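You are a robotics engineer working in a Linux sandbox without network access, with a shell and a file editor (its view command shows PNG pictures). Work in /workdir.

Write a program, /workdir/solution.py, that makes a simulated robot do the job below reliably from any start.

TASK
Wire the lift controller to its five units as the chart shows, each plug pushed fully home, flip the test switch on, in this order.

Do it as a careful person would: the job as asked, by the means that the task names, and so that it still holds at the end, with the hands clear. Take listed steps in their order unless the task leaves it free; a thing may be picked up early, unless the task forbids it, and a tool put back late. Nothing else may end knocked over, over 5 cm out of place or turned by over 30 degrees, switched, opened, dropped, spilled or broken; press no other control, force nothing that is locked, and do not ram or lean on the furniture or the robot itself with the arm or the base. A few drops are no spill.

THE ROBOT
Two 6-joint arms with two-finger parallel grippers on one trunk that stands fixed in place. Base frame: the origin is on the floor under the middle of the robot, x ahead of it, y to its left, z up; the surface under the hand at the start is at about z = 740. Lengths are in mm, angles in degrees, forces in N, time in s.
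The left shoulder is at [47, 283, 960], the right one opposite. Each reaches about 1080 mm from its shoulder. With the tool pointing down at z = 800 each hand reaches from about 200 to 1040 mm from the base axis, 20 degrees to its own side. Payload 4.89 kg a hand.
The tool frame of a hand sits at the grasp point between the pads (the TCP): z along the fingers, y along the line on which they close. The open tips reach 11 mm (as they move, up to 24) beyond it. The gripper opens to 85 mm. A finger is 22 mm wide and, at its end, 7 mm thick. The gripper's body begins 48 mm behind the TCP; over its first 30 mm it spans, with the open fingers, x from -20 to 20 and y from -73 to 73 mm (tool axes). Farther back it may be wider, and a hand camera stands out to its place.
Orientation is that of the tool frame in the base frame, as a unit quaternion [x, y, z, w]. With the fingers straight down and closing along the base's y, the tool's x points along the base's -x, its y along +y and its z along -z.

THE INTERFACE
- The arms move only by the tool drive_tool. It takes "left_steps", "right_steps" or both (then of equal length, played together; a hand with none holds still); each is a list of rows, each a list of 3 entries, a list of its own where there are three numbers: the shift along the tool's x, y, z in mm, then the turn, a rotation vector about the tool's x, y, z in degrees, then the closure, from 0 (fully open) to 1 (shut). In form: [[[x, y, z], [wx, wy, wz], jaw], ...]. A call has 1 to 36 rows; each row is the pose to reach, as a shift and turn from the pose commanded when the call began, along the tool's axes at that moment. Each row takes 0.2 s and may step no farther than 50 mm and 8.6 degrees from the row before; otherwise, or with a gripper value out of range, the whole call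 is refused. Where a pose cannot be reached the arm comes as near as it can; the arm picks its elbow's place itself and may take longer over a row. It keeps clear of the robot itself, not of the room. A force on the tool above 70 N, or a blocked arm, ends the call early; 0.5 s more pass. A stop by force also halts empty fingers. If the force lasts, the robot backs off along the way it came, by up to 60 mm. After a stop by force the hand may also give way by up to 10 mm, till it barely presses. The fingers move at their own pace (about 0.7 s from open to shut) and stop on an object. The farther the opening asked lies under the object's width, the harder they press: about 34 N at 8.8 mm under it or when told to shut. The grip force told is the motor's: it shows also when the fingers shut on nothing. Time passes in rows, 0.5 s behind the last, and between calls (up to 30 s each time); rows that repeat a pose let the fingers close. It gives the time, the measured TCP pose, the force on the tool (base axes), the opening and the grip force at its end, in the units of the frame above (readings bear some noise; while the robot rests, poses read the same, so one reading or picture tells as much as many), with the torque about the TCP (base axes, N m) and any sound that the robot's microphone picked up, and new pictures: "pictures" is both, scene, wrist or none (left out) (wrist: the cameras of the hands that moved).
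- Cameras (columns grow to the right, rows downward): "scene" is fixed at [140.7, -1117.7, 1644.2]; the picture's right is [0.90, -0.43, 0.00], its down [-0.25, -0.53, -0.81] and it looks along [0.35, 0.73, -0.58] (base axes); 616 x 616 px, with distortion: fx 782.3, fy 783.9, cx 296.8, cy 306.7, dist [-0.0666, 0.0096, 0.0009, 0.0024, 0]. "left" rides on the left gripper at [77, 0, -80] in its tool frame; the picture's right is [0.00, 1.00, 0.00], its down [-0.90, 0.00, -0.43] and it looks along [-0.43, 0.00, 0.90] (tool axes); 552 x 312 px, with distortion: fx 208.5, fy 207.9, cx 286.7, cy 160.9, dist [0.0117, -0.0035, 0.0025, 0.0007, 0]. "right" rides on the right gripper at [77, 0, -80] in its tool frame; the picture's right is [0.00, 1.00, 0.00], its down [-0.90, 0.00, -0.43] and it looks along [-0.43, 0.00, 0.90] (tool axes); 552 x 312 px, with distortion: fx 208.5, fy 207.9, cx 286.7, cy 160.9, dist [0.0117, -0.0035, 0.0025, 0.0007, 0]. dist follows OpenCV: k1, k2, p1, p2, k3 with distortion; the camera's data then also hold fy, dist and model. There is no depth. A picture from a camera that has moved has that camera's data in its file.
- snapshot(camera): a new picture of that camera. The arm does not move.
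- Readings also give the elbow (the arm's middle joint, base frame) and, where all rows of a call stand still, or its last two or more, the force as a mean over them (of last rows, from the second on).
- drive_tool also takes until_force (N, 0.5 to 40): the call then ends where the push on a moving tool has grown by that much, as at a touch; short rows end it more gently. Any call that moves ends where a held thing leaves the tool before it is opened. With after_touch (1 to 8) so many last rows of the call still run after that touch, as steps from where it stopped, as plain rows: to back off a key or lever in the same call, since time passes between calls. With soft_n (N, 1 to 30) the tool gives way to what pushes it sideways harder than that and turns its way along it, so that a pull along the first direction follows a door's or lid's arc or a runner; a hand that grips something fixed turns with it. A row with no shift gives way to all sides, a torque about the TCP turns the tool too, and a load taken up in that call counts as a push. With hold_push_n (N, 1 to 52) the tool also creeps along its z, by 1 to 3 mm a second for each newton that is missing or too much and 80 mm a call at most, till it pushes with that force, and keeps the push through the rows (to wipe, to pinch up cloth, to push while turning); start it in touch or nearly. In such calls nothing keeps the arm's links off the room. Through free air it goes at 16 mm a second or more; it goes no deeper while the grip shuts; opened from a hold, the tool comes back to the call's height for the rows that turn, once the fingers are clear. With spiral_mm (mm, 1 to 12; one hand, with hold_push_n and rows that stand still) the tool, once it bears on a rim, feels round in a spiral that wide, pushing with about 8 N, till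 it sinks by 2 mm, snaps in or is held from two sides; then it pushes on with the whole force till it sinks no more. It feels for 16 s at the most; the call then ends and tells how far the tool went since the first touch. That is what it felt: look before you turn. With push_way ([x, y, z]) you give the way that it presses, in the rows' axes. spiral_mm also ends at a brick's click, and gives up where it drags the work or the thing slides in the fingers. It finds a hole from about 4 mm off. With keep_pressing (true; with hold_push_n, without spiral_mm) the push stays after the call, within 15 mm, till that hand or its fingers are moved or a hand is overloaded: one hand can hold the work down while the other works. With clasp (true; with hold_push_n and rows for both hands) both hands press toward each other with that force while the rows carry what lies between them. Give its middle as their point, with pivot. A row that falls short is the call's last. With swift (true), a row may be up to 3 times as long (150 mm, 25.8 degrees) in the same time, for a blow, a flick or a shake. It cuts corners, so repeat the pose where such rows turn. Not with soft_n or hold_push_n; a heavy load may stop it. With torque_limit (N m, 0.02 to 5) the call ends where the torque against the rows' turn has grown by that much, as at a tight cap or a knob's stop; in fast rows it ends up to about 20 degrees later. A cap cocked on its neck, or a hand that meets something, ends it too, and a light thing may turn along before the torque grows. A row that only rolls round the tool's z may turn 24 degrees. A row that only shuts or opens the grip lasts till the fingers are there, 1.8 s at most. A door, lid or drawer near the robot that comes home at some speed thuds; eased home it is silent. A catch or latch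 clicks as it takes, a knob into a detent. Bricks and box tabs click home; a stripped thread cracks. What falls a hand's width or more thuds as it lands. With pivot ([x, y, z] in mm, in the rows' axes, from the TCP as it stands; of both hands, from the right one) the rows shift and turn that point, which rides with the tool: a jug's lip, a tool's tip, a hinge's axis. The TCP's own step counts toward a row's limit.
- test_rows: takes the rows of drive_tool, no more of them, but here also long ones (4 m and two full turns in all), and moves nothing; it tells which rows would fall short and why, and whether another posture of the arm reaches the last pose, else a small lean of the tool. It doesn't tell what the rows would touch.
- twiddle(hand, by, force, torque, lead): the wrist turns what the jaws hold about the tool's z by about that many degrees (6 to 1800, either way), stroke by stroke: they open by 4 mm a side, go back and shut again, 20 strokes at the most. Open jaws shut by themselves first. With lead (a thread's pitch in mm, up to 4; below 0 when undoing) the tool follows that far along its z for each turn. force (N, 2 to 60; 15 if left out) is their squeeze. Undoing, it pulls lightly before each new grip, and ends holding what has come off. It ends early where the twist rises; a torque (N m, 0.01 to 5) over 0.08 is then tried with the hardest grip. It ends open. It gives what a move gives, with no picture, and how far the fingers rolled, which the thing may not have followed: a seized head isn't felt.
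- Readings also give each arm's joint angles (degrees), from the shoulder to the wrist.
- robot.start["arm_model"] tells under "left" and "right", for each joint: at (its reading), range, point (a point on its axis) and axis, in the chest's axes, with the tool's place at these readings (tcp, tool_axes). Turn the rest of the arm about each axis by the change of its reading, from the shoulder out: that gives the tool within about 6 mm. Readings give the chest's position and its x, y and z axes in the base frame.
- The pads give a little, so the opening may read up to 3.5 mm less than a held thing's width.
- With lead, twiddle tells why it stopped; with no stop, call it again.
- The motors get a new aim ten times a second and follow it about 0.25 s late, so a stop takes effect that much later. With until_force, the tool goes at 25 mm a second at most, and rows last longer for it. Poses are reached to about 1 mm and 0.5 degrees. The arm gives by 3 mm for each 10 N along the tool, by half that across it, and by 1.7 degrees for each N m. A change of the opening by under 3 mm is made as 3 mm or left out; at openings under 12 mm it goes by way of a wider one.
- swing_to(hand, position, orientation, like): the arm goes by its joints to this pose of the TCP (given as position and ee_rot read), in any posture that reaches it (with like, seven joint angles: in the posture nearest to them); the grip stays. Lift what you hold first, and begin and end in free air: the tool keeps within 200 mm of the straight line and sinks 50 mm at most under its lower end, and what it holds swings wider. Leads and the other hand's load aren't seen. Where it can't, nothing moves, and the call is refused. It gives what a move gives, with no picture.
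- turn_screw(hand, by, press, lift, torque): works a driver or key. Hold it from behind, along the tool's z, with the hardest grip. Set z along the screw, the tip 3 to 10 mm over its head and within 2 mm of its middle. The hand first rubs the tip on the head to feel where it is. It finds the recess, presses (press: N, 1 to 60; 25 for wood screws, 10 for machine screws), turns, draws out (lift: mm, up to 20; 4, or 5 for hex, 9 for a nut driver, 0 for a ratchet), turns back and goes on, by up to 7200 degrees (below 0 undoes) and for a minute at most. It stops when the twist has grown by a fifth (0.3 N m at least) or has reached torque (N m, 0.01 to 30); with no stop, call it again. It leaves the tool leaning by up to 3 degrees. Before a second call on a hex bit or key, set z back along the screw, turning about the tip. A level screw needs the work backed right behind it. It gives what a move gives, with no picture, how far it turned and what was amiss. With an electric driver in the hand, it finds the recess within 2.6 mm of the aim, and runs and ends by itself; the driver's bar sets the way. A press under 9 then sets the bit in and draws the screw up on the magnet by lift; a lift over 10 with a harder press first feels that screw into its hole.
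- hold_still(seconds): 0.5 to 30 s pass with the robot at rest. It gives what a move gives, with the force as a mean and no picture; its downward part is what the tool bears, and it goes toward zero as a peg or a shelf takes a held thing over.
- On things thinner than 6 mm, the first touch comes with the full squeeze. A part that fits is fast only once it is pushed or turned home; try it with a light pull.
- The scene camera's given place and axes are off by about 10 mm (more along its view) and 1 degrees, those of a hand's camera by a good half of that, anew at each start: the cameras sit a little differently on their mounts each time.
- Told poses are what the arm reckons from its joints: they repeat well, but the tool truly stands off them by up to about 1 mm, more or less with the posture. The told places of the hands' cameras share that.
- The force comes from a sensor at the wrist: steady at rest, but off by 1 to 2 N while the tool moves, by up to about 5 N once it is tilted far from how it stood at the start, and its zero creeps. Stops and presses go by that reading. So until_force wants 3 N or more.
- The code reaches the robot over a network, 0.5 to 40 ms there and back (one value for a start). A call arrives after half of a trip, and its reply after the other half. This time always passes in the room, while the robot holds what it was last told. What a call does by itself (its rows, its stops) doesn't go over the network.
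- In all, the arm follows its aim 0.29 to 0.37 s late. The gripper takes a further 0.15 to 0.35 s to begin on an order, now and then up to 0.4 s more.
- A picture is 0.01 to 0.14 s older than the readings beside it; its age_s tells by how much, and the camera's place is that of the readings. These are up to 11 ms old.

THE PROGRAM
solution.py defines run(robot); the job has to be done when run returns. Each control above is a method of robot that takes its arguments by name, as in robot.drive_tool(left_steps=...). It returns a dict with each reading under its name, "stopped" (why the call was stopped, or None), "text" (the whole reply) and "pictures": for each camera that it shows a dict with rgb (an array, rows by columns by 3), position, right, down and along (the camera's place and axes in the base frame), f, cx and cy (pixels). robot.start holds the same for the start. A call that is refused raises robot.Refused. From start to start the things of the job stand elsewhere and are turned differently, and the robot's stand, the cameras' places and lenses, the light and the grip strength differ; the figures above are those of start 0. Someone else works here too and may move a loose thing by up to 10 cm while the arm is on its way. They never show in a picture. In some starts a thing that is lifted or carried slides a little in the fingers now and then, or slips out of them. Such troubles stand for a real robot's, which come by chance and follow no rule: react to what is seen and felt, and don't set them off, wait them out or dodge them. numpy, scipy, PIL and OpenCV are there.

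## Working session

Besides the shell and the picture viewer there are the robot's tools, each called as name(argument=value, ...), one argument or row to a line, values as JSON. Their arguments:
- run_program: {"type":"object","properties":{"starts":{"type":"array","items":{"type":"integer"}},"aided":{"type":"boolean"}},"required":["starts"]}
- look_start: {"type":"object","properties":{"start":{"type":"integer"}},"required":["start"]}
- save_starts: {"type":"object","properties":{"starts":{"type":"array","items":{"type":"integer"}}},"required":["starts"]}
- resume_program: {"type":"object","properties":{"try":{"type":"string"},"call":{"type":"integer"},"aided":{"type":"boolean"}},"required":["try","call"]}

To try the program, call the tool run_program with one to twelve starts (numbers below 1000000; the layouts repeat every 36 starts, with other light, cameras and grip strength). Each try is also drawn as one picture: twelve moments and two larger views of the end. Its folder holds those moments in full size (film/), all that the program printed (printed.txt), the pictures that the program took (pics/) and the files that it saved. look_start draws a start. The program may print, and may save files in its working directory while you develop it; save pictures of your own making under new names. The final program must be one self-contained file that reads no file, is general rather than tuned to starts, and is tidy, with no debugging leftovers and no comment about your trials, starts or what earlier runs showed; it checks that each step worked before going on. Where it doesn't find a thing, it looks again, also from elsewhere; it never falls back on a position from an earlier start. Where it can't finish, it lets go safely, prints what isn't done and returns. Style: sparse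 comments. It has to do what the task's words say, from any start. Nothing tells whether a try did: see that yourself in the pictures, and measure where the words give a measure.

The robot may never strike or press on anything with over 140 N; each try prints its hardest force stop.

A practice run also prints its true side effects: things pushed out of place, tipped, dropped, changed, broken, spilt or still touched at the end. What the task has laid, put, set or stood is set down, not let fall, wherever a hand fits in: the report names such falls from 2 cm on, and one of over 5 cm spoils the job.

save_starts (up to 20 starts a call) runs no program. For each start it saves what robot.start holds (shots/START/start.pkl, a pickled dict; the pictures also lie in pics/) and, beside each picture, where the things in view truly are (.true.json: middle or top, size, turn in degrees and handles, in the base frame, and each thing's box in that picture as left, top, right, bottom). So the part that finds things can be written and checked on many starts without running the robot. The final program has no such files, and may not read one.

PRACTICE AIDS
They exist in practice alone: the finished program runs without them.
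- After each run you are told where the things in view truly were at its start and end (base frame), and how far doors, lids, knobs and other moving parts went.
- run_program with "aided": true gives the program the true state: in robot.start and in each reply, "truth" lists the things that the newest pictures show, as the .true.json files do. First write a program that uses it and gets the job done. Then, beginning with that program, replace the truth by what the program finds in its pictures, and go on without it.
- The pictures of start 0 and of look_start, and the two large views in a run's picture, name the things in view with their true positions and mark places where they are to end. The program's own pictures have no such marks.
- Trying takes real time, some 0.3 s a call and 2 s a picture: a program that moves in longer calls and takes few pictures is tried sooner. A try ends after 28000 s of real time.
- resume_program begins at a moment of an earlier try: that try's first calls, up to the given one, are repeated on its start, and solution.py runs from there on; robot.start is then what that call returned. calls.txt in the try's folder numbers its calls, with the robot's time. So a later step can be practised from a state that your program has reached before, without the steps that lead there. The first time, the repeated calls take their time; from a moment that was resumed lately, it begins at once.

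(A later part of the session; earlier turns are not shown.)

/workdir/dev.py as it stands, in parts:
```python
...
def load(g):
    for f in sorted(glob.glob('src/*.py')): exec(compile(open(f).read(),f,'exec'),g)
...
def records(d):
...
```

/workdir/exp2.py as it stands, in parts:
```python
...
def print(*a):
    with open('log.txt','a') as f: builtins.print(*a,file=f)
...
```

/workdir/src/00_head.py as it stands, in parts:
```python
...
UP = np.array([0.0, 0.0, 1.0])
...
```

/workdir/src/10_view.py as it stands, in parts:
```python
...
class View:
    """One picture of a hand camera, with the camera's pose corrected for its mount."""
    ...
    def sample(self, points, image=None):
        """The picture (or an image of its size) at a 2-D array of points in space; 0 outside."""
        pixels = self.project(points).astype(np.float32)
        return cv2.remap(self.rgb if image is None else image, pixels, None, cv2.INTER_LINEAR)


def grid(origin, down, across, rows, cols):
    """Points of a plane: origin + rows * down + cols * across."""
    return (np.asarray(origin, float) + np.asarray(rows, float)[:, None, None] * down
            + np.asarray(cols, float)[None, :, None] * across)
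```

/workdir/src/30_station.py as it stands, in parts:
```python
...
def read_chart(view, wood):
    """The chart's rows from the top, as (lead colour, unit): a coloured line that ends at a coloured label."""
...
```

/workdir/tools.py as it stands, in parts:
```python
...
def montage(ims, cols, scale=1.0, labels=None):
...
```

```bash
cd /workdir; d=$(ls -d runs/* | tail -1); echo $d; cat $d/log.txt | cut -c1-250; cat > t7.py <<'E'
from dev import *
import sys
load(globals())
R=[r for r in records(sys.argv[1]) if r['kind']=='call' and r['name']=='snapshot']
S,M=pickle.load(open('runs/007_start0/cal.pkl','rb'))
V=[View(s,p,M[s]) for r in R for s,p in r['reply']['pictures'].items()]
ims=[]
for v in V[:2]:
    a=v.sample(grid([620,-100,900],UP,[1,0,0],np.arange(210,-40,-.5),np.arange(-130,130,.5)))
    a=np.ascontiguousarray((255*(a/255)**.6).astype(np.uint8)[:,:,::-1])
    for k in range(0,520,40):
        for j in range(20,500,40): cv2.circle(a,(k+20,j),1,(0,255,255),-1)
    cv2.drawMarker(a,(260,420),(0,0,255),0,12); ims.append(a)
b=montage([v.rgb[:,:,::-1].astype(np.uint8) for v in V[2:]],3,1040/1656)
cv2.imwrite('tmp/a.png',np.vstack([montage(ims,2),b[:,:1040]])); print(V[0].position, read_chart(V[-1],np.array([188,151,106.])))
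E
python3 t7.py $d
```

```text
runs/008_start0
[1 4s] [ 619.8 -100.   899.6] [619.7 150.  940.5] [-90.09  64.53   0.16] [-8.5, 23.7, 0.0, 110.8, 117.3, 26.8, -109.3] 53.15
[2 7s] [90.16 -0.08 -0.24] [17.8, 26.8, 0.0, 93.4, 120.4, 90.1, -72.3] 70.56
[6 15s] gap 27.5 [ 600.  -559.8  763.7] [-0.1  0.1  0.6] ose now lies on the row's line, as far along as the tool got
[9 18s] gap 14.8 [ 599.9 -560.1  764.2] [0.2 0.  0.9] ose now lies on the row's line, as far along as the tool got
[12 22s] gap 5.6 [ 599.7 -559.8  764.3] [-0.1  0.3  0.7] ose now lies on the row's line, as far along as the tool got
[14 28s] [ 815.1 -125.6  855.7]
[15 29s] grip 10.0 [ 0.5 -0.1  0.1] [-0.02, 0.01, -0.09]
[16 30s] [35.53 -0.03 -0.11] [0.3 0.4 0.5] [-0.16, 0.22, 0.09] 10.0
[17 31s] [25.54 -0.14 -0.09] [-0.4  0.3 -0.1] [-0.02, -0.08, 0.06] 10.0
[18 32s] [15.51 -0.13 -0.1 ] [-0.2  0.1  0.1] [0.0, -0.05, 0.08] 10.0
[19 33s] [ 5.5  -0.12 -0.11] [-0.2  0.   0. ] [0.0, -0.1, 0.08] 10.0
[20 34s] [-4.7  -0.11 -0.12] [ 0.3 -0.2 -0.1] [0.02, -0.04, 0.08] 10.0
[21 35s] [-14.7    0.03  -0.23] [0.5 0.5 0. ] [0.01, -0.15, 0.07] 10.0
[22 36s] [-24.49   0.05  -0.22] [-0.4  0.4  0.2] [-0.17, -0.31, 0.08] 10.0
[23 37s] [-34.8   -0.04  -0.25] [-0.2  0.5  0.3] [-0.23, -0.27, 0.06] 10.0
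[24 38s]    >> ['heard: click']
[24 38s] [-44.77  -0.02  -0.26] [0.5 0.2 0.1] [0.04, 0.15, 0.03] 10.0
[25 39s] [-52.82   0.1   -0.21] [ 0.1 -1.1  0. ] [0.08, 0.05, 1.03] 13.3
[621.7  252.81 904.84] [('purple', 'JOYSTICK'), ('blue', 'TILT'), ('orange', 'BEACON'), ('red', 'STOP'), ('green', 'HORN')]
```

View /workdir/tmp/a.png

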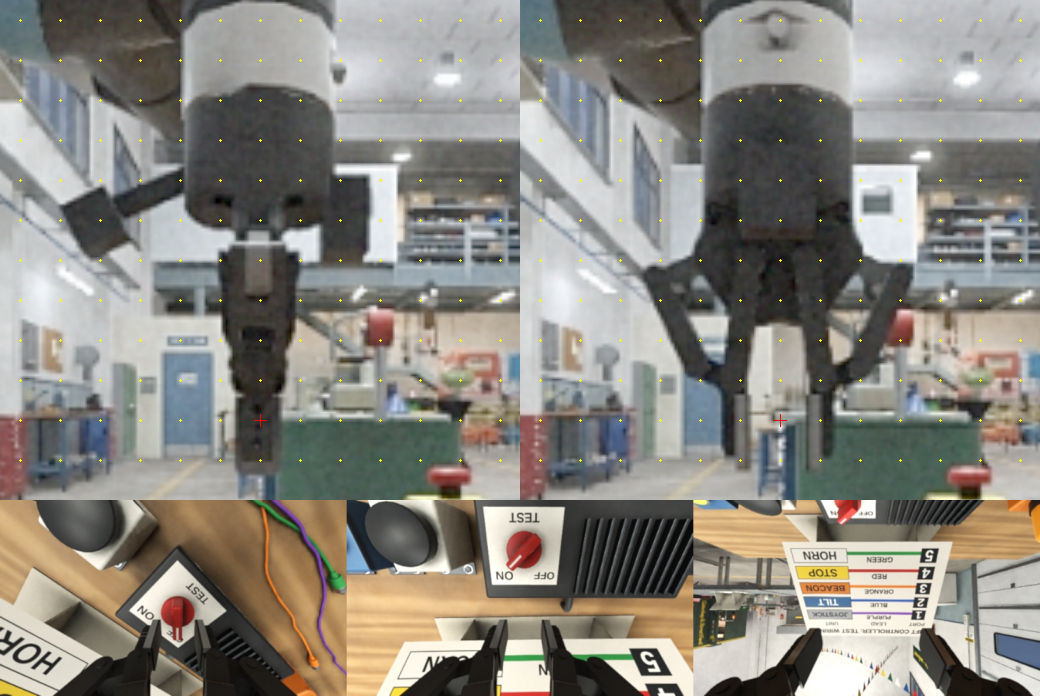

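```bash
cd /workdir && ls && wc -l src/* && cat src/00_head.py src/10_view.py src/20_sockets.py
```

```text
base.py
dev.py
devhook.py
exp.py
exp2.py
exp3.py
exp4.py
pics
runs
shots
solution.py
src
start0
t1.py
t2.py
t3.py
t4.py
t5.py
t6.py
t7.py
tmp
tools.py
   48 src/00_head.py
   54 src/10_view.py
  123 src/20_sockets.py
  157 src/30_station.py
  238 src/40_leads.py
  160 src/50_rig.py
  780 total
"""Wire the lift controller to its five units as the chart shows, then turn the test switch on."""
import itertools

import cv2
import numpy as np
from scipy import ndimage
from scipy.optimize import least_squares, linear_sum_assignment
from scipy.sparse import coo_matrix
from scipy.sparse.csgraph import dijkstra
from scipy.spatial.transform import Rotation

SIDES = ("left", "right")
UP = np.array([0.0, 0.0, 1.0])
TABLE_Z = 740.0
SOCKET_Z = TABLE_Z + 45.0


class Failed(Exception):
    """The job cannot be taken further."""


def heading(yaw):
    return np.array([np.cos(np.radians(yaw)), np.sin(np.radians(yaw)), 0.0])


def bearing(v):
    return float(np.degrees(np.arctan2(v[1], v[0])))


def wrap(angle):
    return (angle + 180.0) % 360.0 - 180.0


def unit(v):
    return v / max(np.linalg.norm(v), 1e-9)


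def peaks(score, floor, size):
    """Rows and columns of the local maxima above a floor, best first."""
    top = (score >= cv2.dilate(score, np.ones((size, size), np.uint8))) & (score > floor)
    cells = np.argwhere(top)
    kept = []
    for cell in cells[np.argsort(-score[top])][:400]:
        if not kept or np.abs(np.array(kept) - cell).max(1).min() > size // 2:
            kept.append(cell)
    return kept


# ---------------------------------------------------------------- pictures

class View:
    """One picture of a hand camera, with the camera's pose corrected for its mount."""

    def __init__(self, side, picture, mount=None):
        self.side = side
        self.rgb = np.asarray(picture["rgb"])[:, :, :3].astype(np.float32)
        self.told_position = np.array(picture["position"], float)
        self.told_axes = np.array([picture[k] for k in ("right", "down", "along")], float).T
        self.focal = np.array([picture["f"], picture.get("fy", picture["f"])], float)
        self.centre = np.array([picture["cx"], picture["cy"]], float)
        self.dist = np.array(picture.get("dist", np.zeros(5)), float)
        self.set_mount(np.zeros(6) if mount is None else mount)

    def set_mount(self, mount):
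        self.position = self.told_position + self.told_axes @ mount[:3]
        self.axes = self.told_axes @ Rotation.from_rotvec(mount[3:], degrees=True).as_matrix()

    def project(self, points):
        q = (np.asarray(points, float) - self.position) @ self.axes
        depth = np.maximum(q[..., 2], 1e-3)
        x, y = np.clip(q[..., 0] / depth, -2, 2), np.clip(q[..., 1] / depth, -2, 2)
        k1, k2, p1, p2, k3 = self.dist
        r2 = x * x + y * y
        radial = np.clip(1 + r2 * (k1 + r2 * (k2 + r2 * k3)), 0.8, 1.2)
        u = x * radial + 2 * p1 * x * y + p2 * (r2 + 2 * x * x)
        v = y * radial + p1 * (r2 + 2 * y * y) + 2 * p2 * x * y
        pixels = np.stack([u, v], -1) * self.focal + self.centre
        return np.where(q[..., 2:] > 5, pixels, -1000.0)

    def rays(self, pixels):
        pixels = np.asarray(pixels, float)
        matrix = np.array([[self.focal[0], 0, self.centre[0]], [0, self.focal[1], self.centre[1]], [0, 0, 1]])
        flat = cv2.undistortPoints(pixels.reshape(-1, 1, 2), matrix, self.dist).reshape(pixels.shape)
        return np.concatenate([flat, np.ones(flat.shape[:-1] + (1,))], -1) @ self.axes.T

    def on_plane(self, pixels, point, normal=UP):
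        rays = self.rays(pixels)
        reach = (np.asarray(point, float) - self.position) @ normal / (rays @ normal)
        return self.position + rays * reach[..., None]

    def sample(self, points, image=None):
        """The picture (or an image of its size) at a 2-D array of points in space; 0 outside."""
        pixels = self.project(points).astype(np.float32)
        return cv2.remap(self.rgb if image is None else image, pixels, None, cv2.INTER_LINEAR)


def grid(origin, down, across, rows, cols):
    """Points of a plane: origin + rows * down + cols * across."""
    return (np.asarray(origin, float) + np.asarray(rows, float)[:, None, None] * down
            + np.asarray(cols, float)[None, :, None] * across)


# ---------------------------------------------------------------- sockets

class Panel:
    """The upright plane in which the sockets lie; `way` is the direction that plugs go in."""

    def __init__(self, points):
        points = np.asarray(points)
        slope, offset = np.polyfit(points[:, 1], points[:, 0], 1)
        self.way = unit(np.array([1.0, -slope, 0.0]))
        self.left = np.cross(UP, self.way)
        self.yaw = bearing(self.way)
        self.origin = np.array([offset, 0.0, 0.0])
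        self.height = float(np.median(points[:, 2]))

    def at(self, depth, along, z):
        return self.origin + depth * self.way + along * self.left + z * UP

    def depth(self, points):
        return (np.asarray(points) - self.origin) @ self.way

    def along(self, points):
        return (np.asarray(points) - self.origin) @ self.left


def rough_sockets(view):
    """Grey rings round a dark hole, placed by taking them to be at socket height."""
    smooth = cv2.GaussianBlur(view.rgb, (0, 0), 0.5)
    grey = smooth.mean(2)
    tint = smooth.max(2) - smooth.min(2)
    xs = view.position[0] + 1 / np.arange(1 / 110, 1 / 560, -2.5e-5)
    points = grid([0, 0, SOCKET_Z], [1, 0, 0], [0, 1, 0], xs, view.position[1] + np.arange(-450, 450, 0.8))
    turns = np.radians(np.arange(0, 360, 36))
    shifts = 6.2 * np.stack([0 * turns, np.cos(turns), np.sin(turns)], 1)
    ring = np.array([view.sample(points + s, np.dstack([grey, tint])) for s in shifts])
    level = ring[..., 0].mean(0) + 10
    hole = view.sample(points, grey)
    score = (ring[..., 0].min(0) - hole - ring[..., 0].std(0) - 0.3 * ring[..., 1].mean(0)) / level
    return np.array([points[r, c] for r, c in peaks(score.astype(np.float32), 0.05, 15)]).reshape(-1, 3)


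def rough_panel(points):
    """The longest row of ring candidates that runs across in front of the robot."""
    best = []
    for a, b in itertools.combinations(points[:40], 2):
        if abs(a[1] - b[1]) > 80 and abs(a[0] - b[0]) < 0.4 * abs(a[1] - b[1]):
            line = a[0] + (points[:, 1] - a[1]) * (b[0] - a[0]) / (b[1] - a[1])
            row = points[np.abs(points[:, 0] - line) < 7]
            if len(row) > len(best):
                best = row
    return best if len(best) >= 4 else None


def rings_on(view, panel, span=16.0):
    """Pixels of the socket rings that show on the panel's plane."""
    step = 0.5
    middle = panel.along(view.position)
    points = grid(panel.at(0, middle, panel.height), UP, panel.left,
                  np.arange(-span - 10, span + 10.1, step), np.arange(-420, 420, step))
    strip = view.sample(points, view.rgb.mean(2))
    radius = np.hypot(*np.mgrid[-20:21, -20:21]) * step
    pattern = cv2.GaussianBlur(((radius > 3.4) & (radius < 9.0)).astype(np.float32), (0, 0), 2.0)
    score = cv2.matchTemplate(strip, pattern, cv2.TM_CCOEFF_NORMED, mask=(radius < 9.0).astype(np.float32))
    score = np.where(np.isfinite(score) & (score < 1.001), score, 0).astype(np.float32)
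    found = []
    for r, c in peaks(score, 0.8, 21):
        if not (0 < r < score.shape[0] - 1 and 0 < c < score.shape[1] - 1):
            continue
        patch = strip[r:r + 41, c:c + 41]
        if patch[radius < 9].min() <= 0 or patch[radius < 2].mean() > 0.75 * patch[abs(radius - 6) < 1].mean():
            continue
        dr, dc = (0.5 * (a - b) / min(a - 2 * score[r, c] + b, -1e-9)
                  for a, b in ((score[r - 1, c], score[r + 1, c]), (score[r, c - 1], score[r, c + 1])))
        spot = points[r + 20, c + 20] + step * (dr * UP + dc * panel.left)
        if unit(spot - view.position) @ panel.way > 0.4:
            found.append(view.project(spot))
    return np.array(found).reshape(-1, 2)


def adjust(views, sightings, sockets):
    """Fit the sockets and both cameras' mounts to all sightings (view, socket, pixel)."""
    count = len(sockets)
    seen = [[(s, px) for v, s, px in sightings if v == k] for k in range(len(views))]
    seen = [(np.array([s for s, _ in row], int), np.array([px for _, px in row]).reshape(-1, 2)) for row in seen]

    def errors(x):
        mounts, spots = x[:12].reshape(2, 6), x[12:12 + 3 * count].reshape(-1, 3)
        sway = x[12 + 3 * count:].reshape(-1, 3)
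        panel = Panel(spots)
        out = [(mounts / [5, 5, 5, 0.6, 0.6, 0.6]).ravel(), sway.ravel() / 0.3,
               panel.depth(spots) / 0.5, (spots[:, 2] - spots[:, 2].mean()) / 0.3, (spots - sockets).ravel() / 50]
        for view, shift, (index, pixels) in zip(views, sway, seen):
            view.set_mount(mounts[SIDES.index(view.side)])
            miss = (view.project(spots[index] - shift) - pixels).ravel() / 0.2
            out.append(miss / (1 + (miss / 3) ** 2) ** 0.25)
        return np.concatenate(out)

    x = least_squares(errors, np.concatenate([np.zeros(12), sockets.ravel(), np.zeros(3 * len(views))]),
                      method="lm", max_nfev=3000).x
    errors(x)
    return x[12:12 + 3 * count].reshape(-1, 3), dict(zip(SIDES, x[:12].reshape(2, 6)))


def survey_sockets(views, panel):
    """All sockets from left to right, and the mounts of the cameras."""
    sockets, mounts = np.zeros((0, 3)), None
    for slant, gate in ((0.72, 14.0), (0.4, 9.0), (0.4, 4.0)):
        marks = []
        for k, view in enumerate(views):
            for pixel in rings_on(view, panel, gate + 4):
                spot = view.on_plane(pixel, panel.origin, panel.way)
                if abs(unit((spot - view.position) * [1, 1, 0]) @ panel.way) > slant:
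                    marks.append((panel.along(spot), k, pixel))
        marks.sort(key=lambda m: -m[0])
        cuts = [0] + [i for i in range(1, len(marks)) if marks[i - 1][0] - marks[i][0] > gate] + [len(marks)]
        groups = [marks[a:b] for a, b in zip(cuts, cuts[1:]) if b - a >= 2]
        if len(groups) < 4:
            return sockets, mounts
        sockets = np.array([panel.at(0, np.median([m[0] for m in g]), panel.height) for g in groups])
        sockets, mounts = adjust(views, [(k, s, px) for s, g in enumerate(groups) for _, k, px in g], sockets)
        panel = Panel(sockets)
    return sockets, mounts
```

```bash
cd /workdir && cat src/30_station.py src/40_leads.py
```

```text
# ---------------------------------------------------------------- colours, chart and units

# Colours are log ratios (red/green, blue/green) against the table's wood, which cancels a camera's cast.
LEAD_COLOURS = {"red": (0.80, 0.17), "purple": (0.26, 1.10), "blue": (-0.66, 0.92),
                "green": (-1.00, -0.28), "orange": (0.34, -0.52)}
LEAD_RAMPS = {"red": (0.2, 0.62), "purple": (0.38, 0.82), "blue": (0.5, 0.9),
              "green": (0.25, 0.72), "orange": (0.16, 0.5)}
NEUTRAL = np.array([-0.23, 0.31])
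# Each kind of unit: colour of its box and brightness against the others, half width, height of what it carries.
UNIT_KINDS = {"JOYSTICK": ((-0.2, 0.31), -0.1, 43, 185), "BEACON": ((0.55, -0.6), 0.3, 36, 147),
              "HORN": ((-0.18, 0.25), 0.4, 30, 105), "TILT": ((-0.9, 0.65), -0.4, 29, 92),
              "STOP": ((-0.05, -1.2), 0.3, 31, 118)}
BOX_TOP = TABLE_Z + 82.0


def chroma(rgb, wood):
    ratio = np.log((rgb + 6.0) / (wood * 130.0 / wood[1] + 6.0))
    return np.stack([ratio[..., 0] - ratio[..., 1], ratio[..., 2] - ratio[..., 1]], -1).astype(np.float32)


def wood_colour(view, panel):
    middle = panel.along(view.position)
    pixels = view.sample(grid(panel.at(0, middle, TABLE_Z), panel.way, panel.left,
                              np.arange(-290, -50, 4), np.arange(-220, 220, 4))).reshape(-1, 3)
    return np.median(pixels[pixels.min(1) > 15], axis=0)


def lead_shares(rgb, wood):
    """For each lead colour, how much each pixel shows of it (0 to 1)."""
    tint = chroma(rgb, wood)
    size = np.maximum(np.linalg.norm(tint, axis=-1), 1e-6)
    lit = np.clip((rgb.max(-1) - 28) / 20, 0, 1)
    shares = {}
    for name, colour in LEAD_COLOURS.items():
        amount = tint @ unit(np.array(colour, np.float32))
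        low, high = LEAD_RAMPS[name]
        in_hue = np.clip((amount / size - 0.86) / 0.06, 0, 1)
        shares[name] = (np.clip((amount - low) / (high - low), 0, 1) * in_hue * lit).astype(np.float32)
    return shares


def name_units(colours, wood):
    """The kind of unit that each of five colours stands for, or None if one fits no kind."""
    colours = np.array(colours, float)
    bright = np.log(colours.max(1) + 6)
    names = list(UNIT_KINDS)
    tint = chroma(colours, wood) - NEUTRAL
    model = np.array([UNIT_KINDS[n][0] for n in names]) - NEUTRAL
    tint, model = (t / np.maximum(np.linalg.norm(t, axis=1, keepdims=True), 0.5) for t in (tint, model))
    off_hue = np.linalg.norm(tint[:, None] - model[None], axis=2)
    off_bright = (bright - bright.mean())[:, None] - np.array([UNIT_KINDS[n][1] for n in names])
    rows, cols = linear_sum_assignment(off_hue ** 2 + off_bright ** 2)
    return [names[c] for c in cols] if off_hue[rows, cols].max() < 0.7 else None


def read_chart(view, wood):
    """The chart's rows from the top, as (lead colour, unit): a coloured line that ends at a coloured label."""
    rgb = cv2.GaussianBlur(view.rgb, (0, 0), 0.5)
    tint = chroma(rgb, wood)
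    paper = (np.linalg.norm(tint - NEUTRAL, axis=2) < 0.16) & (rgb.mean(2) > 0.9 * np.median(rgb.mean(2)))
    lines = []
    for name, colour in LEAD_COLOURS.items():
        hue = unit(np.array(colour) - NEUTRAL)
        amount = (tint - NEUTRAL) @ hue
        mask = (amount > 0.3) & (amount > 0.93 * np.linalg.norm(tint - NEUTRAL, axis=2))
        thick = cv2.morphologyEx(mask.astype(np.uint8), cv2.MORPH_OPEN, np.ones((10, 3), np.uint8))
        thin = mask & (thick == 0) & ndimage.binary_dilation(paper, np.ones((9, 1)))
        labels, count = ndimage.label(thin)
        options = []
        for k in np.argsort(-np.bincount(labels.ravel())[1:])[:6] + 1 if count else []:
            pixels = np.argwhere(labels == k)[:, ::-1].astype(float)
            if len(pixels) < 60:
                continue
            middle = np.median(pixels, axis=0)
            way = np.linalg.svd(pixels - middle, full_matrices=False)[2][0]
            way *= np.sign(way[0])
            side = np.array([-way[1], way[0]])
            run = (pixels - middle)[np.abs((pixels - middle) @ side) < 3] @ way
            if len(run) < 0.6 * len(pixels) or np.ptp(run) < 35 or way[0] < 0.8:
                continue
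            line = middle + np.linspace(run.min(), run.max(), 30)[:, None] * way
            beside = [ndimage.map_coordinates(paper, (line + d * side).T[::-1], order=0).mean() for d in (-5, 5)]
            if min(beside) > 0.3 and max(beside) > 0.6:
                options.append((np.ptp(run), name, line, way))
        if not options:
            return None
        lines.append(max(options, key=lambda o: o[0]))
    # The hand camera hangs upside down: the chart's top row is the picture's lowest, its labels lie to the left.
    lines.sort(key=lambda o: -o[2][-1, 1])
    starts = np.array([o[2][-1] for o in lines])
    steps = np.linalg.norm(np.diff(starts, axis=0), axis=1)
    length = np.median([o[0] for o in lines])
    if steps.max() > 1.6 * steps.min():
        return None
    labels = []
    for size, _, line, way in lines:
        if size < 0.7 * length:
            return None
        spots = (line[-1] - way * np.linspace(1.12, 1.6, 30)[:, None, None] * min(size, 1.08 * length)
                 + np.array([-way[1], way[0]]) * np.linspace(-0.33, 0.33, 12)[:, None] * steps.mean())
        labels.append(np.median(cv2.remap(rgb, spots.astype(np.float32), None, cv2.INTER_LINEAR), axis=(0, 1)))
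    units = name_units(labels, wood)
    return units and [(line[1], name) for line, name in zip(lines, units)]


class Station:
    """The controller and the units: their sockets, and the boxes that hands have to keep out of."""

    def __init__(self, sockets, views, wood):
        self.panel = panel = Panel(sockets)
        steps = np.abs(np.diff(panel.along(sockets)))
        first = int(np.argmin([steps[k:k + 4].sum() for k in range(len(steps) - 3)]))
        self.ports = sockets[first:first + 5]
        others = np.delete(sockets, range(first, first + 5), axis=0)
        colours = [self.face_colour(s, views, wood) for s in others]
        names = name_units(colours, wood[SIDES[0]])
        self.units = dict(zip(names, others)) if names else {}
        self.middle = float(panel.along(self.ports[2]))
        # along from, along to, depth from, depth to, top
        self.boxes = [(self.middle - 125, self.middle + 125, 0, 106, BOX_TOP),
                      (self.middle - 100, self.middle - 50, 25, 75, BOX_TOP + 27)]
        for name, socket in self.units.items():
            along, (_, _, half, height) = float(panel.along(socket)), UNIT_KINDS[name]
            self.boxes += [(along - half, along + half, 0, 72, BOX_TOP),
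                           (along - 27, along + 27, 9, 63, TABLE_Z + height)]

    def face_colour(self, socket, views, wood):
        seen = []
        for view in views:
            patch = view.sample(grid(socket, UP, self.panel.left, np.arange(-24, -12, 2), np.arange(-20, 21, 2)))
            if patch.max(2).min() > 12 and unit(socket - view.position) @ self.panel.way > 0.5:
                balance = wood[SIDES[0]] / wood[view.side] * wood[view.side][1] / wood[SIDES[0]][1]
                seen.append(np.median(patch, axis=(0, 1)) * balance * 130 / wood[view.side][1])
        return np.median(seen, axis=0) if seen else np.zeros(3)

    def hidden(self, view):
        """Mask of the pixels that show a unit or the controller."""
        mask = np.zeros(view.rgb.shape[:2], np.uint8)
        for a0, a1, d0, d1, top in self.boxes:
            bottom = TABLE_Z if top == BOX_TOP else BOX_TOP
            corners = [self.panel.at(d, a, z) for a in np.linspace(a0 - 2, a1 + 2, 6)
                       for d in (d0 - 1.5, d1 + 2) for z in np.linspace(bottom, top + 2, 4)]
            pixels = view.project(corners)
            pixels = pixels[pixels[:, 0] > -999]
            if len(pixels) > 2:
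                cv2.fillConvexPoly(mask, cv2.convexHull(np.round(pixels).astype(np.int32)), 1)
        return mask > 0

    def clearance(self, points, extra=()):
        """Distance of points from the nearest box; below 0 inside one."""
        boxes = np.array(list(self.boxes) + list(extra), float)
        along, depth, z = (v[..., None] for v in (self.panel.along(points), self.panel.depth(points), points[..., 2]))
        out = np.stack([np.maximum(boxes[:, 0] - along, along - boxes[:, 1]),
                        np.maximum(boxes[:, 2] - depth, depth - boxes[:, 3]), z - boxes[:, 4]])
        return (np.linalg.norm(np.maximum(out, 0), axis=0) + np.minimum(out.max(0), 0)).min(-1)


# ---------------------------------------------------------------- plugs and cords

# A plug along its axis, from the middle of its coloured barrel toward the pin.
PLUG_RADIUS = 7.5
CORD_RADIUS = 2.4
TAIL, BARREL, COLLAR, TIP = -20.5, 10.7, 21.7, 31.7
PIN = TIP - COLLAR
LYING_Z = TABLE_Z + PLUG_RADIUS


class Plug:
    def __init__(self, colour, middle, axis, score=1.0):
        self.colour, self.score = colour, score
        self.middle, self.axis = np.array(middle, float), unit(np.array(axis, float))

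    def at(self, along):
        return self.middle + np.multiply.outer(along, self.axis)


def draw_plug(view, middle, axis, corner, size):
    """How much of each pixel of a window the coloured part of a plug covers."""
    fine = 4
    side = unit(np.cross(UP, axis))
    turns = np.linspace(0, 2 * np.pi, 24, endpoint=False)[:, None]
    circle = np.cos(turns) * side + np.sin(turns) * np.cross(axis, side)
    parts = [(TAIL - 12, CORD_RADIUS, TAIL, CORD_RADIUS, 1), (TAIL, 2.9, -BARREL, 4.6, 1),
             (-BARREL, PLUG_RADIUS, BARREL, PLUG_RADIUS, 1)]
    ahead = (view.position - middle) @ axis
    if ahead > BARREL:
        parts.append((BARREL, PLUG_RADIUS - 0.3, COLLAR, PLUG_RADIUS - 0.3, 0))
    rims = np.array([[middle + s * axis + r * circle for s, r in (p[:2], p[2:4])] for p in parts])
    pixels = ((view.project(rims) - corner + 0.5) * fine - 0.5) * 16
    canvas = np.zeros((size[1] * fine, size[0] * fine), np.uint8)
    for part, outline in zip(parts, pixels):
        hull = cv2.convexHull(np.round(outline.reshape(-1, 2)).astype(np.int32))
        cv2.fillConvexPoly(canvas, hull, 255 * part[4], cv2.LINE_8, 4)
    return cv2.GaussianBlur(cv2.resize(canvas, tuple(size), interpolation=cv2.INTER_AREA) / 255.0, (0, 0), 0.7)


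def fit_plug(sights, colour, pose_of, spread, starts=None):
    """Fit pose_of(x) -> (middle, axis) to pictures; x is 0 give or take `spread`. Gives x and the overlap."""
    spread = np.array(spread, float)
    middle, axis = pose_of(0 * spread)
    windows = []
    for sight in sights:
        view = sight.view
        pad = 21 * view.focal[0] / np.linalg.norm(middle - view.position)
        ends = view.project([middle + TAIL * axis, middle + COLLAR * axis])
        low = np.maximum(np.floor(ends.min(0) - pad), 0).astype(int)
        high = np.minimum(np.ceil(ends.max(0) + pad), view.rgb.shape[1::-1]).astype(int)
        if (high - low).min() < 8:
            continue
        window = np.s_[low[1]:high[1], low[0]:high[0]]
        foreign = np.max([s[window] for c, s in sight.shares.items() if c != colour], axis=0)
        weight = (1 - cv2.dilate(foreign, np.ones((3, 3), np.uint8))) * ~sight.hidden[window]
        windows.append((view, low, high - low, sight.shares[colour][window], weight))
    if not windows:
        return 0 * spread, 0.0

    def near(x):
        masks = []
        for view, low, size, _, weight in windows:
            middle, axis = pose_of(x)
            reach = 12.5 * view.focal[0] / np.linalg.norm(middle - view.position)
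            a, b = view.project([middle + (TAIL + 5) * axis, middle + BARREL * axis]) - low
            pixels = np.stack(np.meshgrid(np.arange(size[0]), np.arange(size[1])), -1) - a
            t = np.clip(pixels @ (b - a) / max((b - a) @ (b - a), 1e-6), 0, 1)
            masks.append(weight * (np.linalg.norm(pixels - t[..., None] * (b - a), axis=-1) < reach))
        return masks

    def errors(x, masks, blur):
        out = [x / spread * 0.5]
        for (view, low, size, seen, _), mask in zip(windows, masks):
            miss = (draw_plug(view, *pose_of(x), low, size) - seen) * mask
            out.append((cv2.GaussianBlur(miss, (0, 0), blur) if blur else miss).ravel())
        return np.concatenate(out)

    def overlap(x):
        both = either = 0.0
        for (view, low, size, seen, _), mask in zip(windows, near(x)):
            drawn = draw_plug(view, *pose_of(x), low, size)
            both += (np.minimum(drawn, seen) * mask).sum()
            either += (np.maximum(drawn, seen) * mask).sum()
        return both / max(either, 20.0)

    x = max(np.array(starts, float), key=overlap) if starts is not None else 0 * spread
    probes = np.diag(np.minimum(spread / 8, 1.0))
    for blur in (2.0, 2.0, 1.0, 1.0, 0, 0, 0):
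        masks = near(x)
        slope = np.array([(errors(x + h, masks, blur) - errors(x - h, masks, blur)) / (2 * h.sum()) for h in probes]).T
        x = x - np.clip(np.linalg.lstsq(slope, errors(x, masks, blur), rcond=None)[0], -spread, spread)
    return x, overlap(x)


class Sight:
    """A view with its pixels sorted into lead colours, bare table, and hidden."""

    def __init__(self, view, wood, station):
        self.view = view
        rgb = cv2.GaussianBlur(view.rgb, (0, 0), 0.55)
        self.hidden = station.hidden(view)
        self.shares = {c: s * ~self.hidden for c, s in lead_shares(rgb, wood).items()}
        tint = chroma(rgb, wood)
        woody = (np.linalg.norm(tint, axis=2) < 0.2) & (rgb[..., 0] > 0.35 * wood[0])
        self.bare = (woody & ~self.hidden).astype(np.float32)
        self.metal = np.clip(1.6 - np.linalg.norm(tint - NEUTRAL, axis=2) / 0.19, 0, 1).astype(np.float32)

    def lying_plugs(self, colour, points):
        """Plugs of a colour on the table, within a grid of points 2 mm apart."""
        own = self.view.sample(points, self.shares[colour])
        disc = cv2.getStructuringElement(cv2.MORPH_ELLIPSE, (7, 7)).astype(np.float32)
        blobs = peaks(cv2.filter2D(own, -1, disc / disc.sum()), 0.48, 9)[:8]
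        if not blobs:
            return []
        foreign = np.max([s for c, s in self.shares.items() if c != colour], axis=0)
        layers = np.dstack([self.shares[colour], foreign, self.metal])
        zones = [[(s, t) for s in along for t in across] for along, across in (
            ((-8, -4, 0, 4, 8), (-5, 0, 5)), ((-14, -18, -23, -28, -33), (0,)), ((17, 20, 25), (-4, 0, 4)),
            ((-20, -25, -30), (-8, 8)), ((-6, 0, 6), (-12, 12)))]
        cuts = np.cumsum([len(z) for z in zones])[:-1]
        spots = np.concatenate(zones).astype(float)
        axes = np.array([heading(a) for a in range(0, 360, 8)])
        shape = spots[None, :, :1] * axes[:, None] + spots[None, :, 1:] * np.cross(UP, axes)[:, None]
        shifts = np.array([(a, b, 0.0) for a in range(-6, 7, 2) for b in range(-6, 7, 2)])
        found = []
        for r, c in blobs:
            seen = self.view.sample((points[r, c] + shifts[:, None, None] + shape).reshape(-1, len(spots), 3), layers)
            barrel, tail, collar, neck, flank = np.split(seen, cuts, axis=1)
            filled = [np.minimum(z[..., 0] + 0.6 * z[..., 1], 1).mean(1) for z in (barrel, tail)]
            score = (filled[0] + 0.4 * filled[1] + 0.4 * collar[:, :6, 2].mean(1) - 0.8 * collar[..., 0].reshape(-1, 3, 3).max(2).mean(1)
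                     - 0.4 * neck[..., 0].mean(1) - 0.4 * flank[..., 0].mean(1))
            k = int(np.argmax(score))
            if score[k] > 0.85 and barrel[k, :, 0].mean() > 0.5:
                found.append(Plug(colour, points[r, c] + shifts[k // len(axes)], axes[k % len(axes)], score[k]))
        return found

    def refine(self, plug, others=()):
        """A lying plug's pose, fitted to this picture and any others."""
        def pose_of(x):
            return plug.middle + [x[0], x[1], 0], heading(bearing(plug.axis) + x[2])
        x, overlap = fit_plug([self, *others], plug.colour, pose_of, (5, 5, 15))
        return Plug(plug.colour, *pose_of(x), score=overlap)


class Layout:
    """The table from above, put together from one or more sights."""
    STEP = 2.0

    def __init__(self, sights, panel, depths, alongs):
        self.sights, self.panel = sights, panel
        self.depths, self.alongs = np.arange(*depths, self.STEP), np.arange(*alongs, self.STEP)
        self.points = grid(panel.at(0, 0, TABLE_Z + 4), panel.way, panel.left, self.depths, self.alongs)
        self.shares = {c: np.max([s.view.sample(self.points, s.shares[c]) for s in sights], axis=0)
                       for c in LEAD_COLOURS}
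        self.bare = np.max([s.view.sample(self.points, s.bare) for s in sights], axis=0) > 0.5
        self.masks = {c: self.without_specks(s > 0.35) for c, s in self.shares.items()}
        self.distances = {}

    @staticmethod
    def without_specks(mask):
        labels, _ = ndimage.label(mask, np.ones((3, 3)))
        return mask & (np.bincount(labels.ravel())[labels] >= 8)

    def cells(self, points):
        return np.stack([(self.panel.depth(points) - self.depths[0]) / self.STEP,
                         (self.panel.along(points) - self.alongs[0]) / self.STEP])

    def value(self, image, points):
        return ndimage.map_coordinates(image.astype(np.float32, copy=False), self.cells(np.asarray(points)),
                                       order=1, mode="nearest")

    def room(self, colour, points):
        """Distance of points from the leads of other colours."""
        if colour not in self.distances:
            foreign = np.any([m for c, m in self.masks.items() if c != colour], axis=0)
            self.distances[colour] = (cv2.distanceTransform((~foreign).astype(np.uint8), cv2.DIST_L2, 5)
                                      * self.STEP).clip(0, 200)
        return self.value(self.distances[colour], points)

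    def plugs(self, colour):
        """The lying plugs of a colour, best first."""
        found = []
        for sight in self.sights:
            for plug in sight.lying_plugs(colour, self.points + (LYING_Z - TABLE_Z - 4) * UP):
                slant = unit(sight.view.position - plug.middle)[2]
                found.append((plug.score + 0.5 * slant, plug, sight))
        kept = []
        for _, plug, sight in sorted(found, key=lambda f: -f[0]):
            if all(np.linalg.norm(plug.middle - k.middle) > 14 for k in kept):
                likeness, plug = plug.score, sight.refine(plug)
                plug.score *= likeness
                if plug.score > 0.55 and all(np.linalg.norm(plug.middle - k.middle) > 12 for k in kept):
                    kept.append(plug)
        return sorted(kept, key=lambda p: -p.score)

    def trace(self, colour, start, goal=None):
        """The cord's course from a point on it to `goal`, else to its farthest visible end: points 5 mm apart."""
        own = self.shares[colour] * self.masks[colour]
        near = cv2.dilate(self.masks[colour].astype(np.uint8), np.ones((9, 9), np.uint8)) > 0
        covered = np.any([m for c, m in self.masks.items() if c != colour], axis=0)
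        cost = np.where(covered, 4.0, np.where(self.bare, 25.0, 9.0))
        cost = np.minimum(cost, 1 / np.maximum(cv2.GaussianBlur(own, (0, 0), 0.8), 1e-3))
        usable = near | ~self.bare | covered
        ends = [start] if goal is None else [start, goal]
        ends = [tuple(np.clip(np.round(self.cells(e)).astype(int), 0, np.array(own.shape) - 1)) for e in ends]
        for r, c in ends:
            usable[max(r - 15, 0):r + 16, max(c - 15, 0):c + 16] = True
        usable &= ndimage.distance_transform_edt(~near) < 45
        for end in ends:
            usable[end] = True
        rows, cols = np.nonzero(usable)
        index = np.full((own.shape[0] + 2, own.shape[1] + 2), -1)
        index[rows + 1, cols + 1] = np.arange(len(rows))
        links = []
        for dr, dc in ((0, 1), (1, 0), (1, 1), (1, -1)):
            other = index[rows + 1 + dr, cols + 1 + dc]
            a, b = np.nonzero(other >= 0)[0], other[other >= 0]
            links.append((a, b, np.hypot(dr, dc) * (cost[rows[a], cols[a]] + cost[rows[b], cols[b]]) / 2))
        a, b, weight = (np.concatenate(v) for v in zip(*links))
        nodes = [index[r + 1, c + 1] for r, c in ends]
        graph = coo_matrix((weight, (a, b)), shape=(len(rows), len(rows))).tocsr()
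        far, before = dijkstra(graph, directed=False, indices=nodes[0], return_predecessors=True)
        node = nodes[-1]
        if goal is None or not np.isfinite(far[node]):
            node = int(np.argmax(np.where((own[rows, cols] > 0.5) & (far < 900), far, -1)))
        path = [node]
        while before[path[-1]] >= 0:
            path.append(before[path[-1]])
        path = self.points[rows[path[::-1]], cols[path[::-1]]]
        return evenly(ndimage.gaussian_filter1d(path, 2.0, axis=0, mode="nearest"), 5.0)


def evenly(path, step):
    run = np.concatenate([[0], np.cumsum(np.linalg.norm(np.diff(path, axis=0), axis=1))])
    marks = np.arange(0, run[-1] + 1e-6, step)
    return np.stack([np.interp(marks, run, path[:, k]) for k in range(3)], 1)
```

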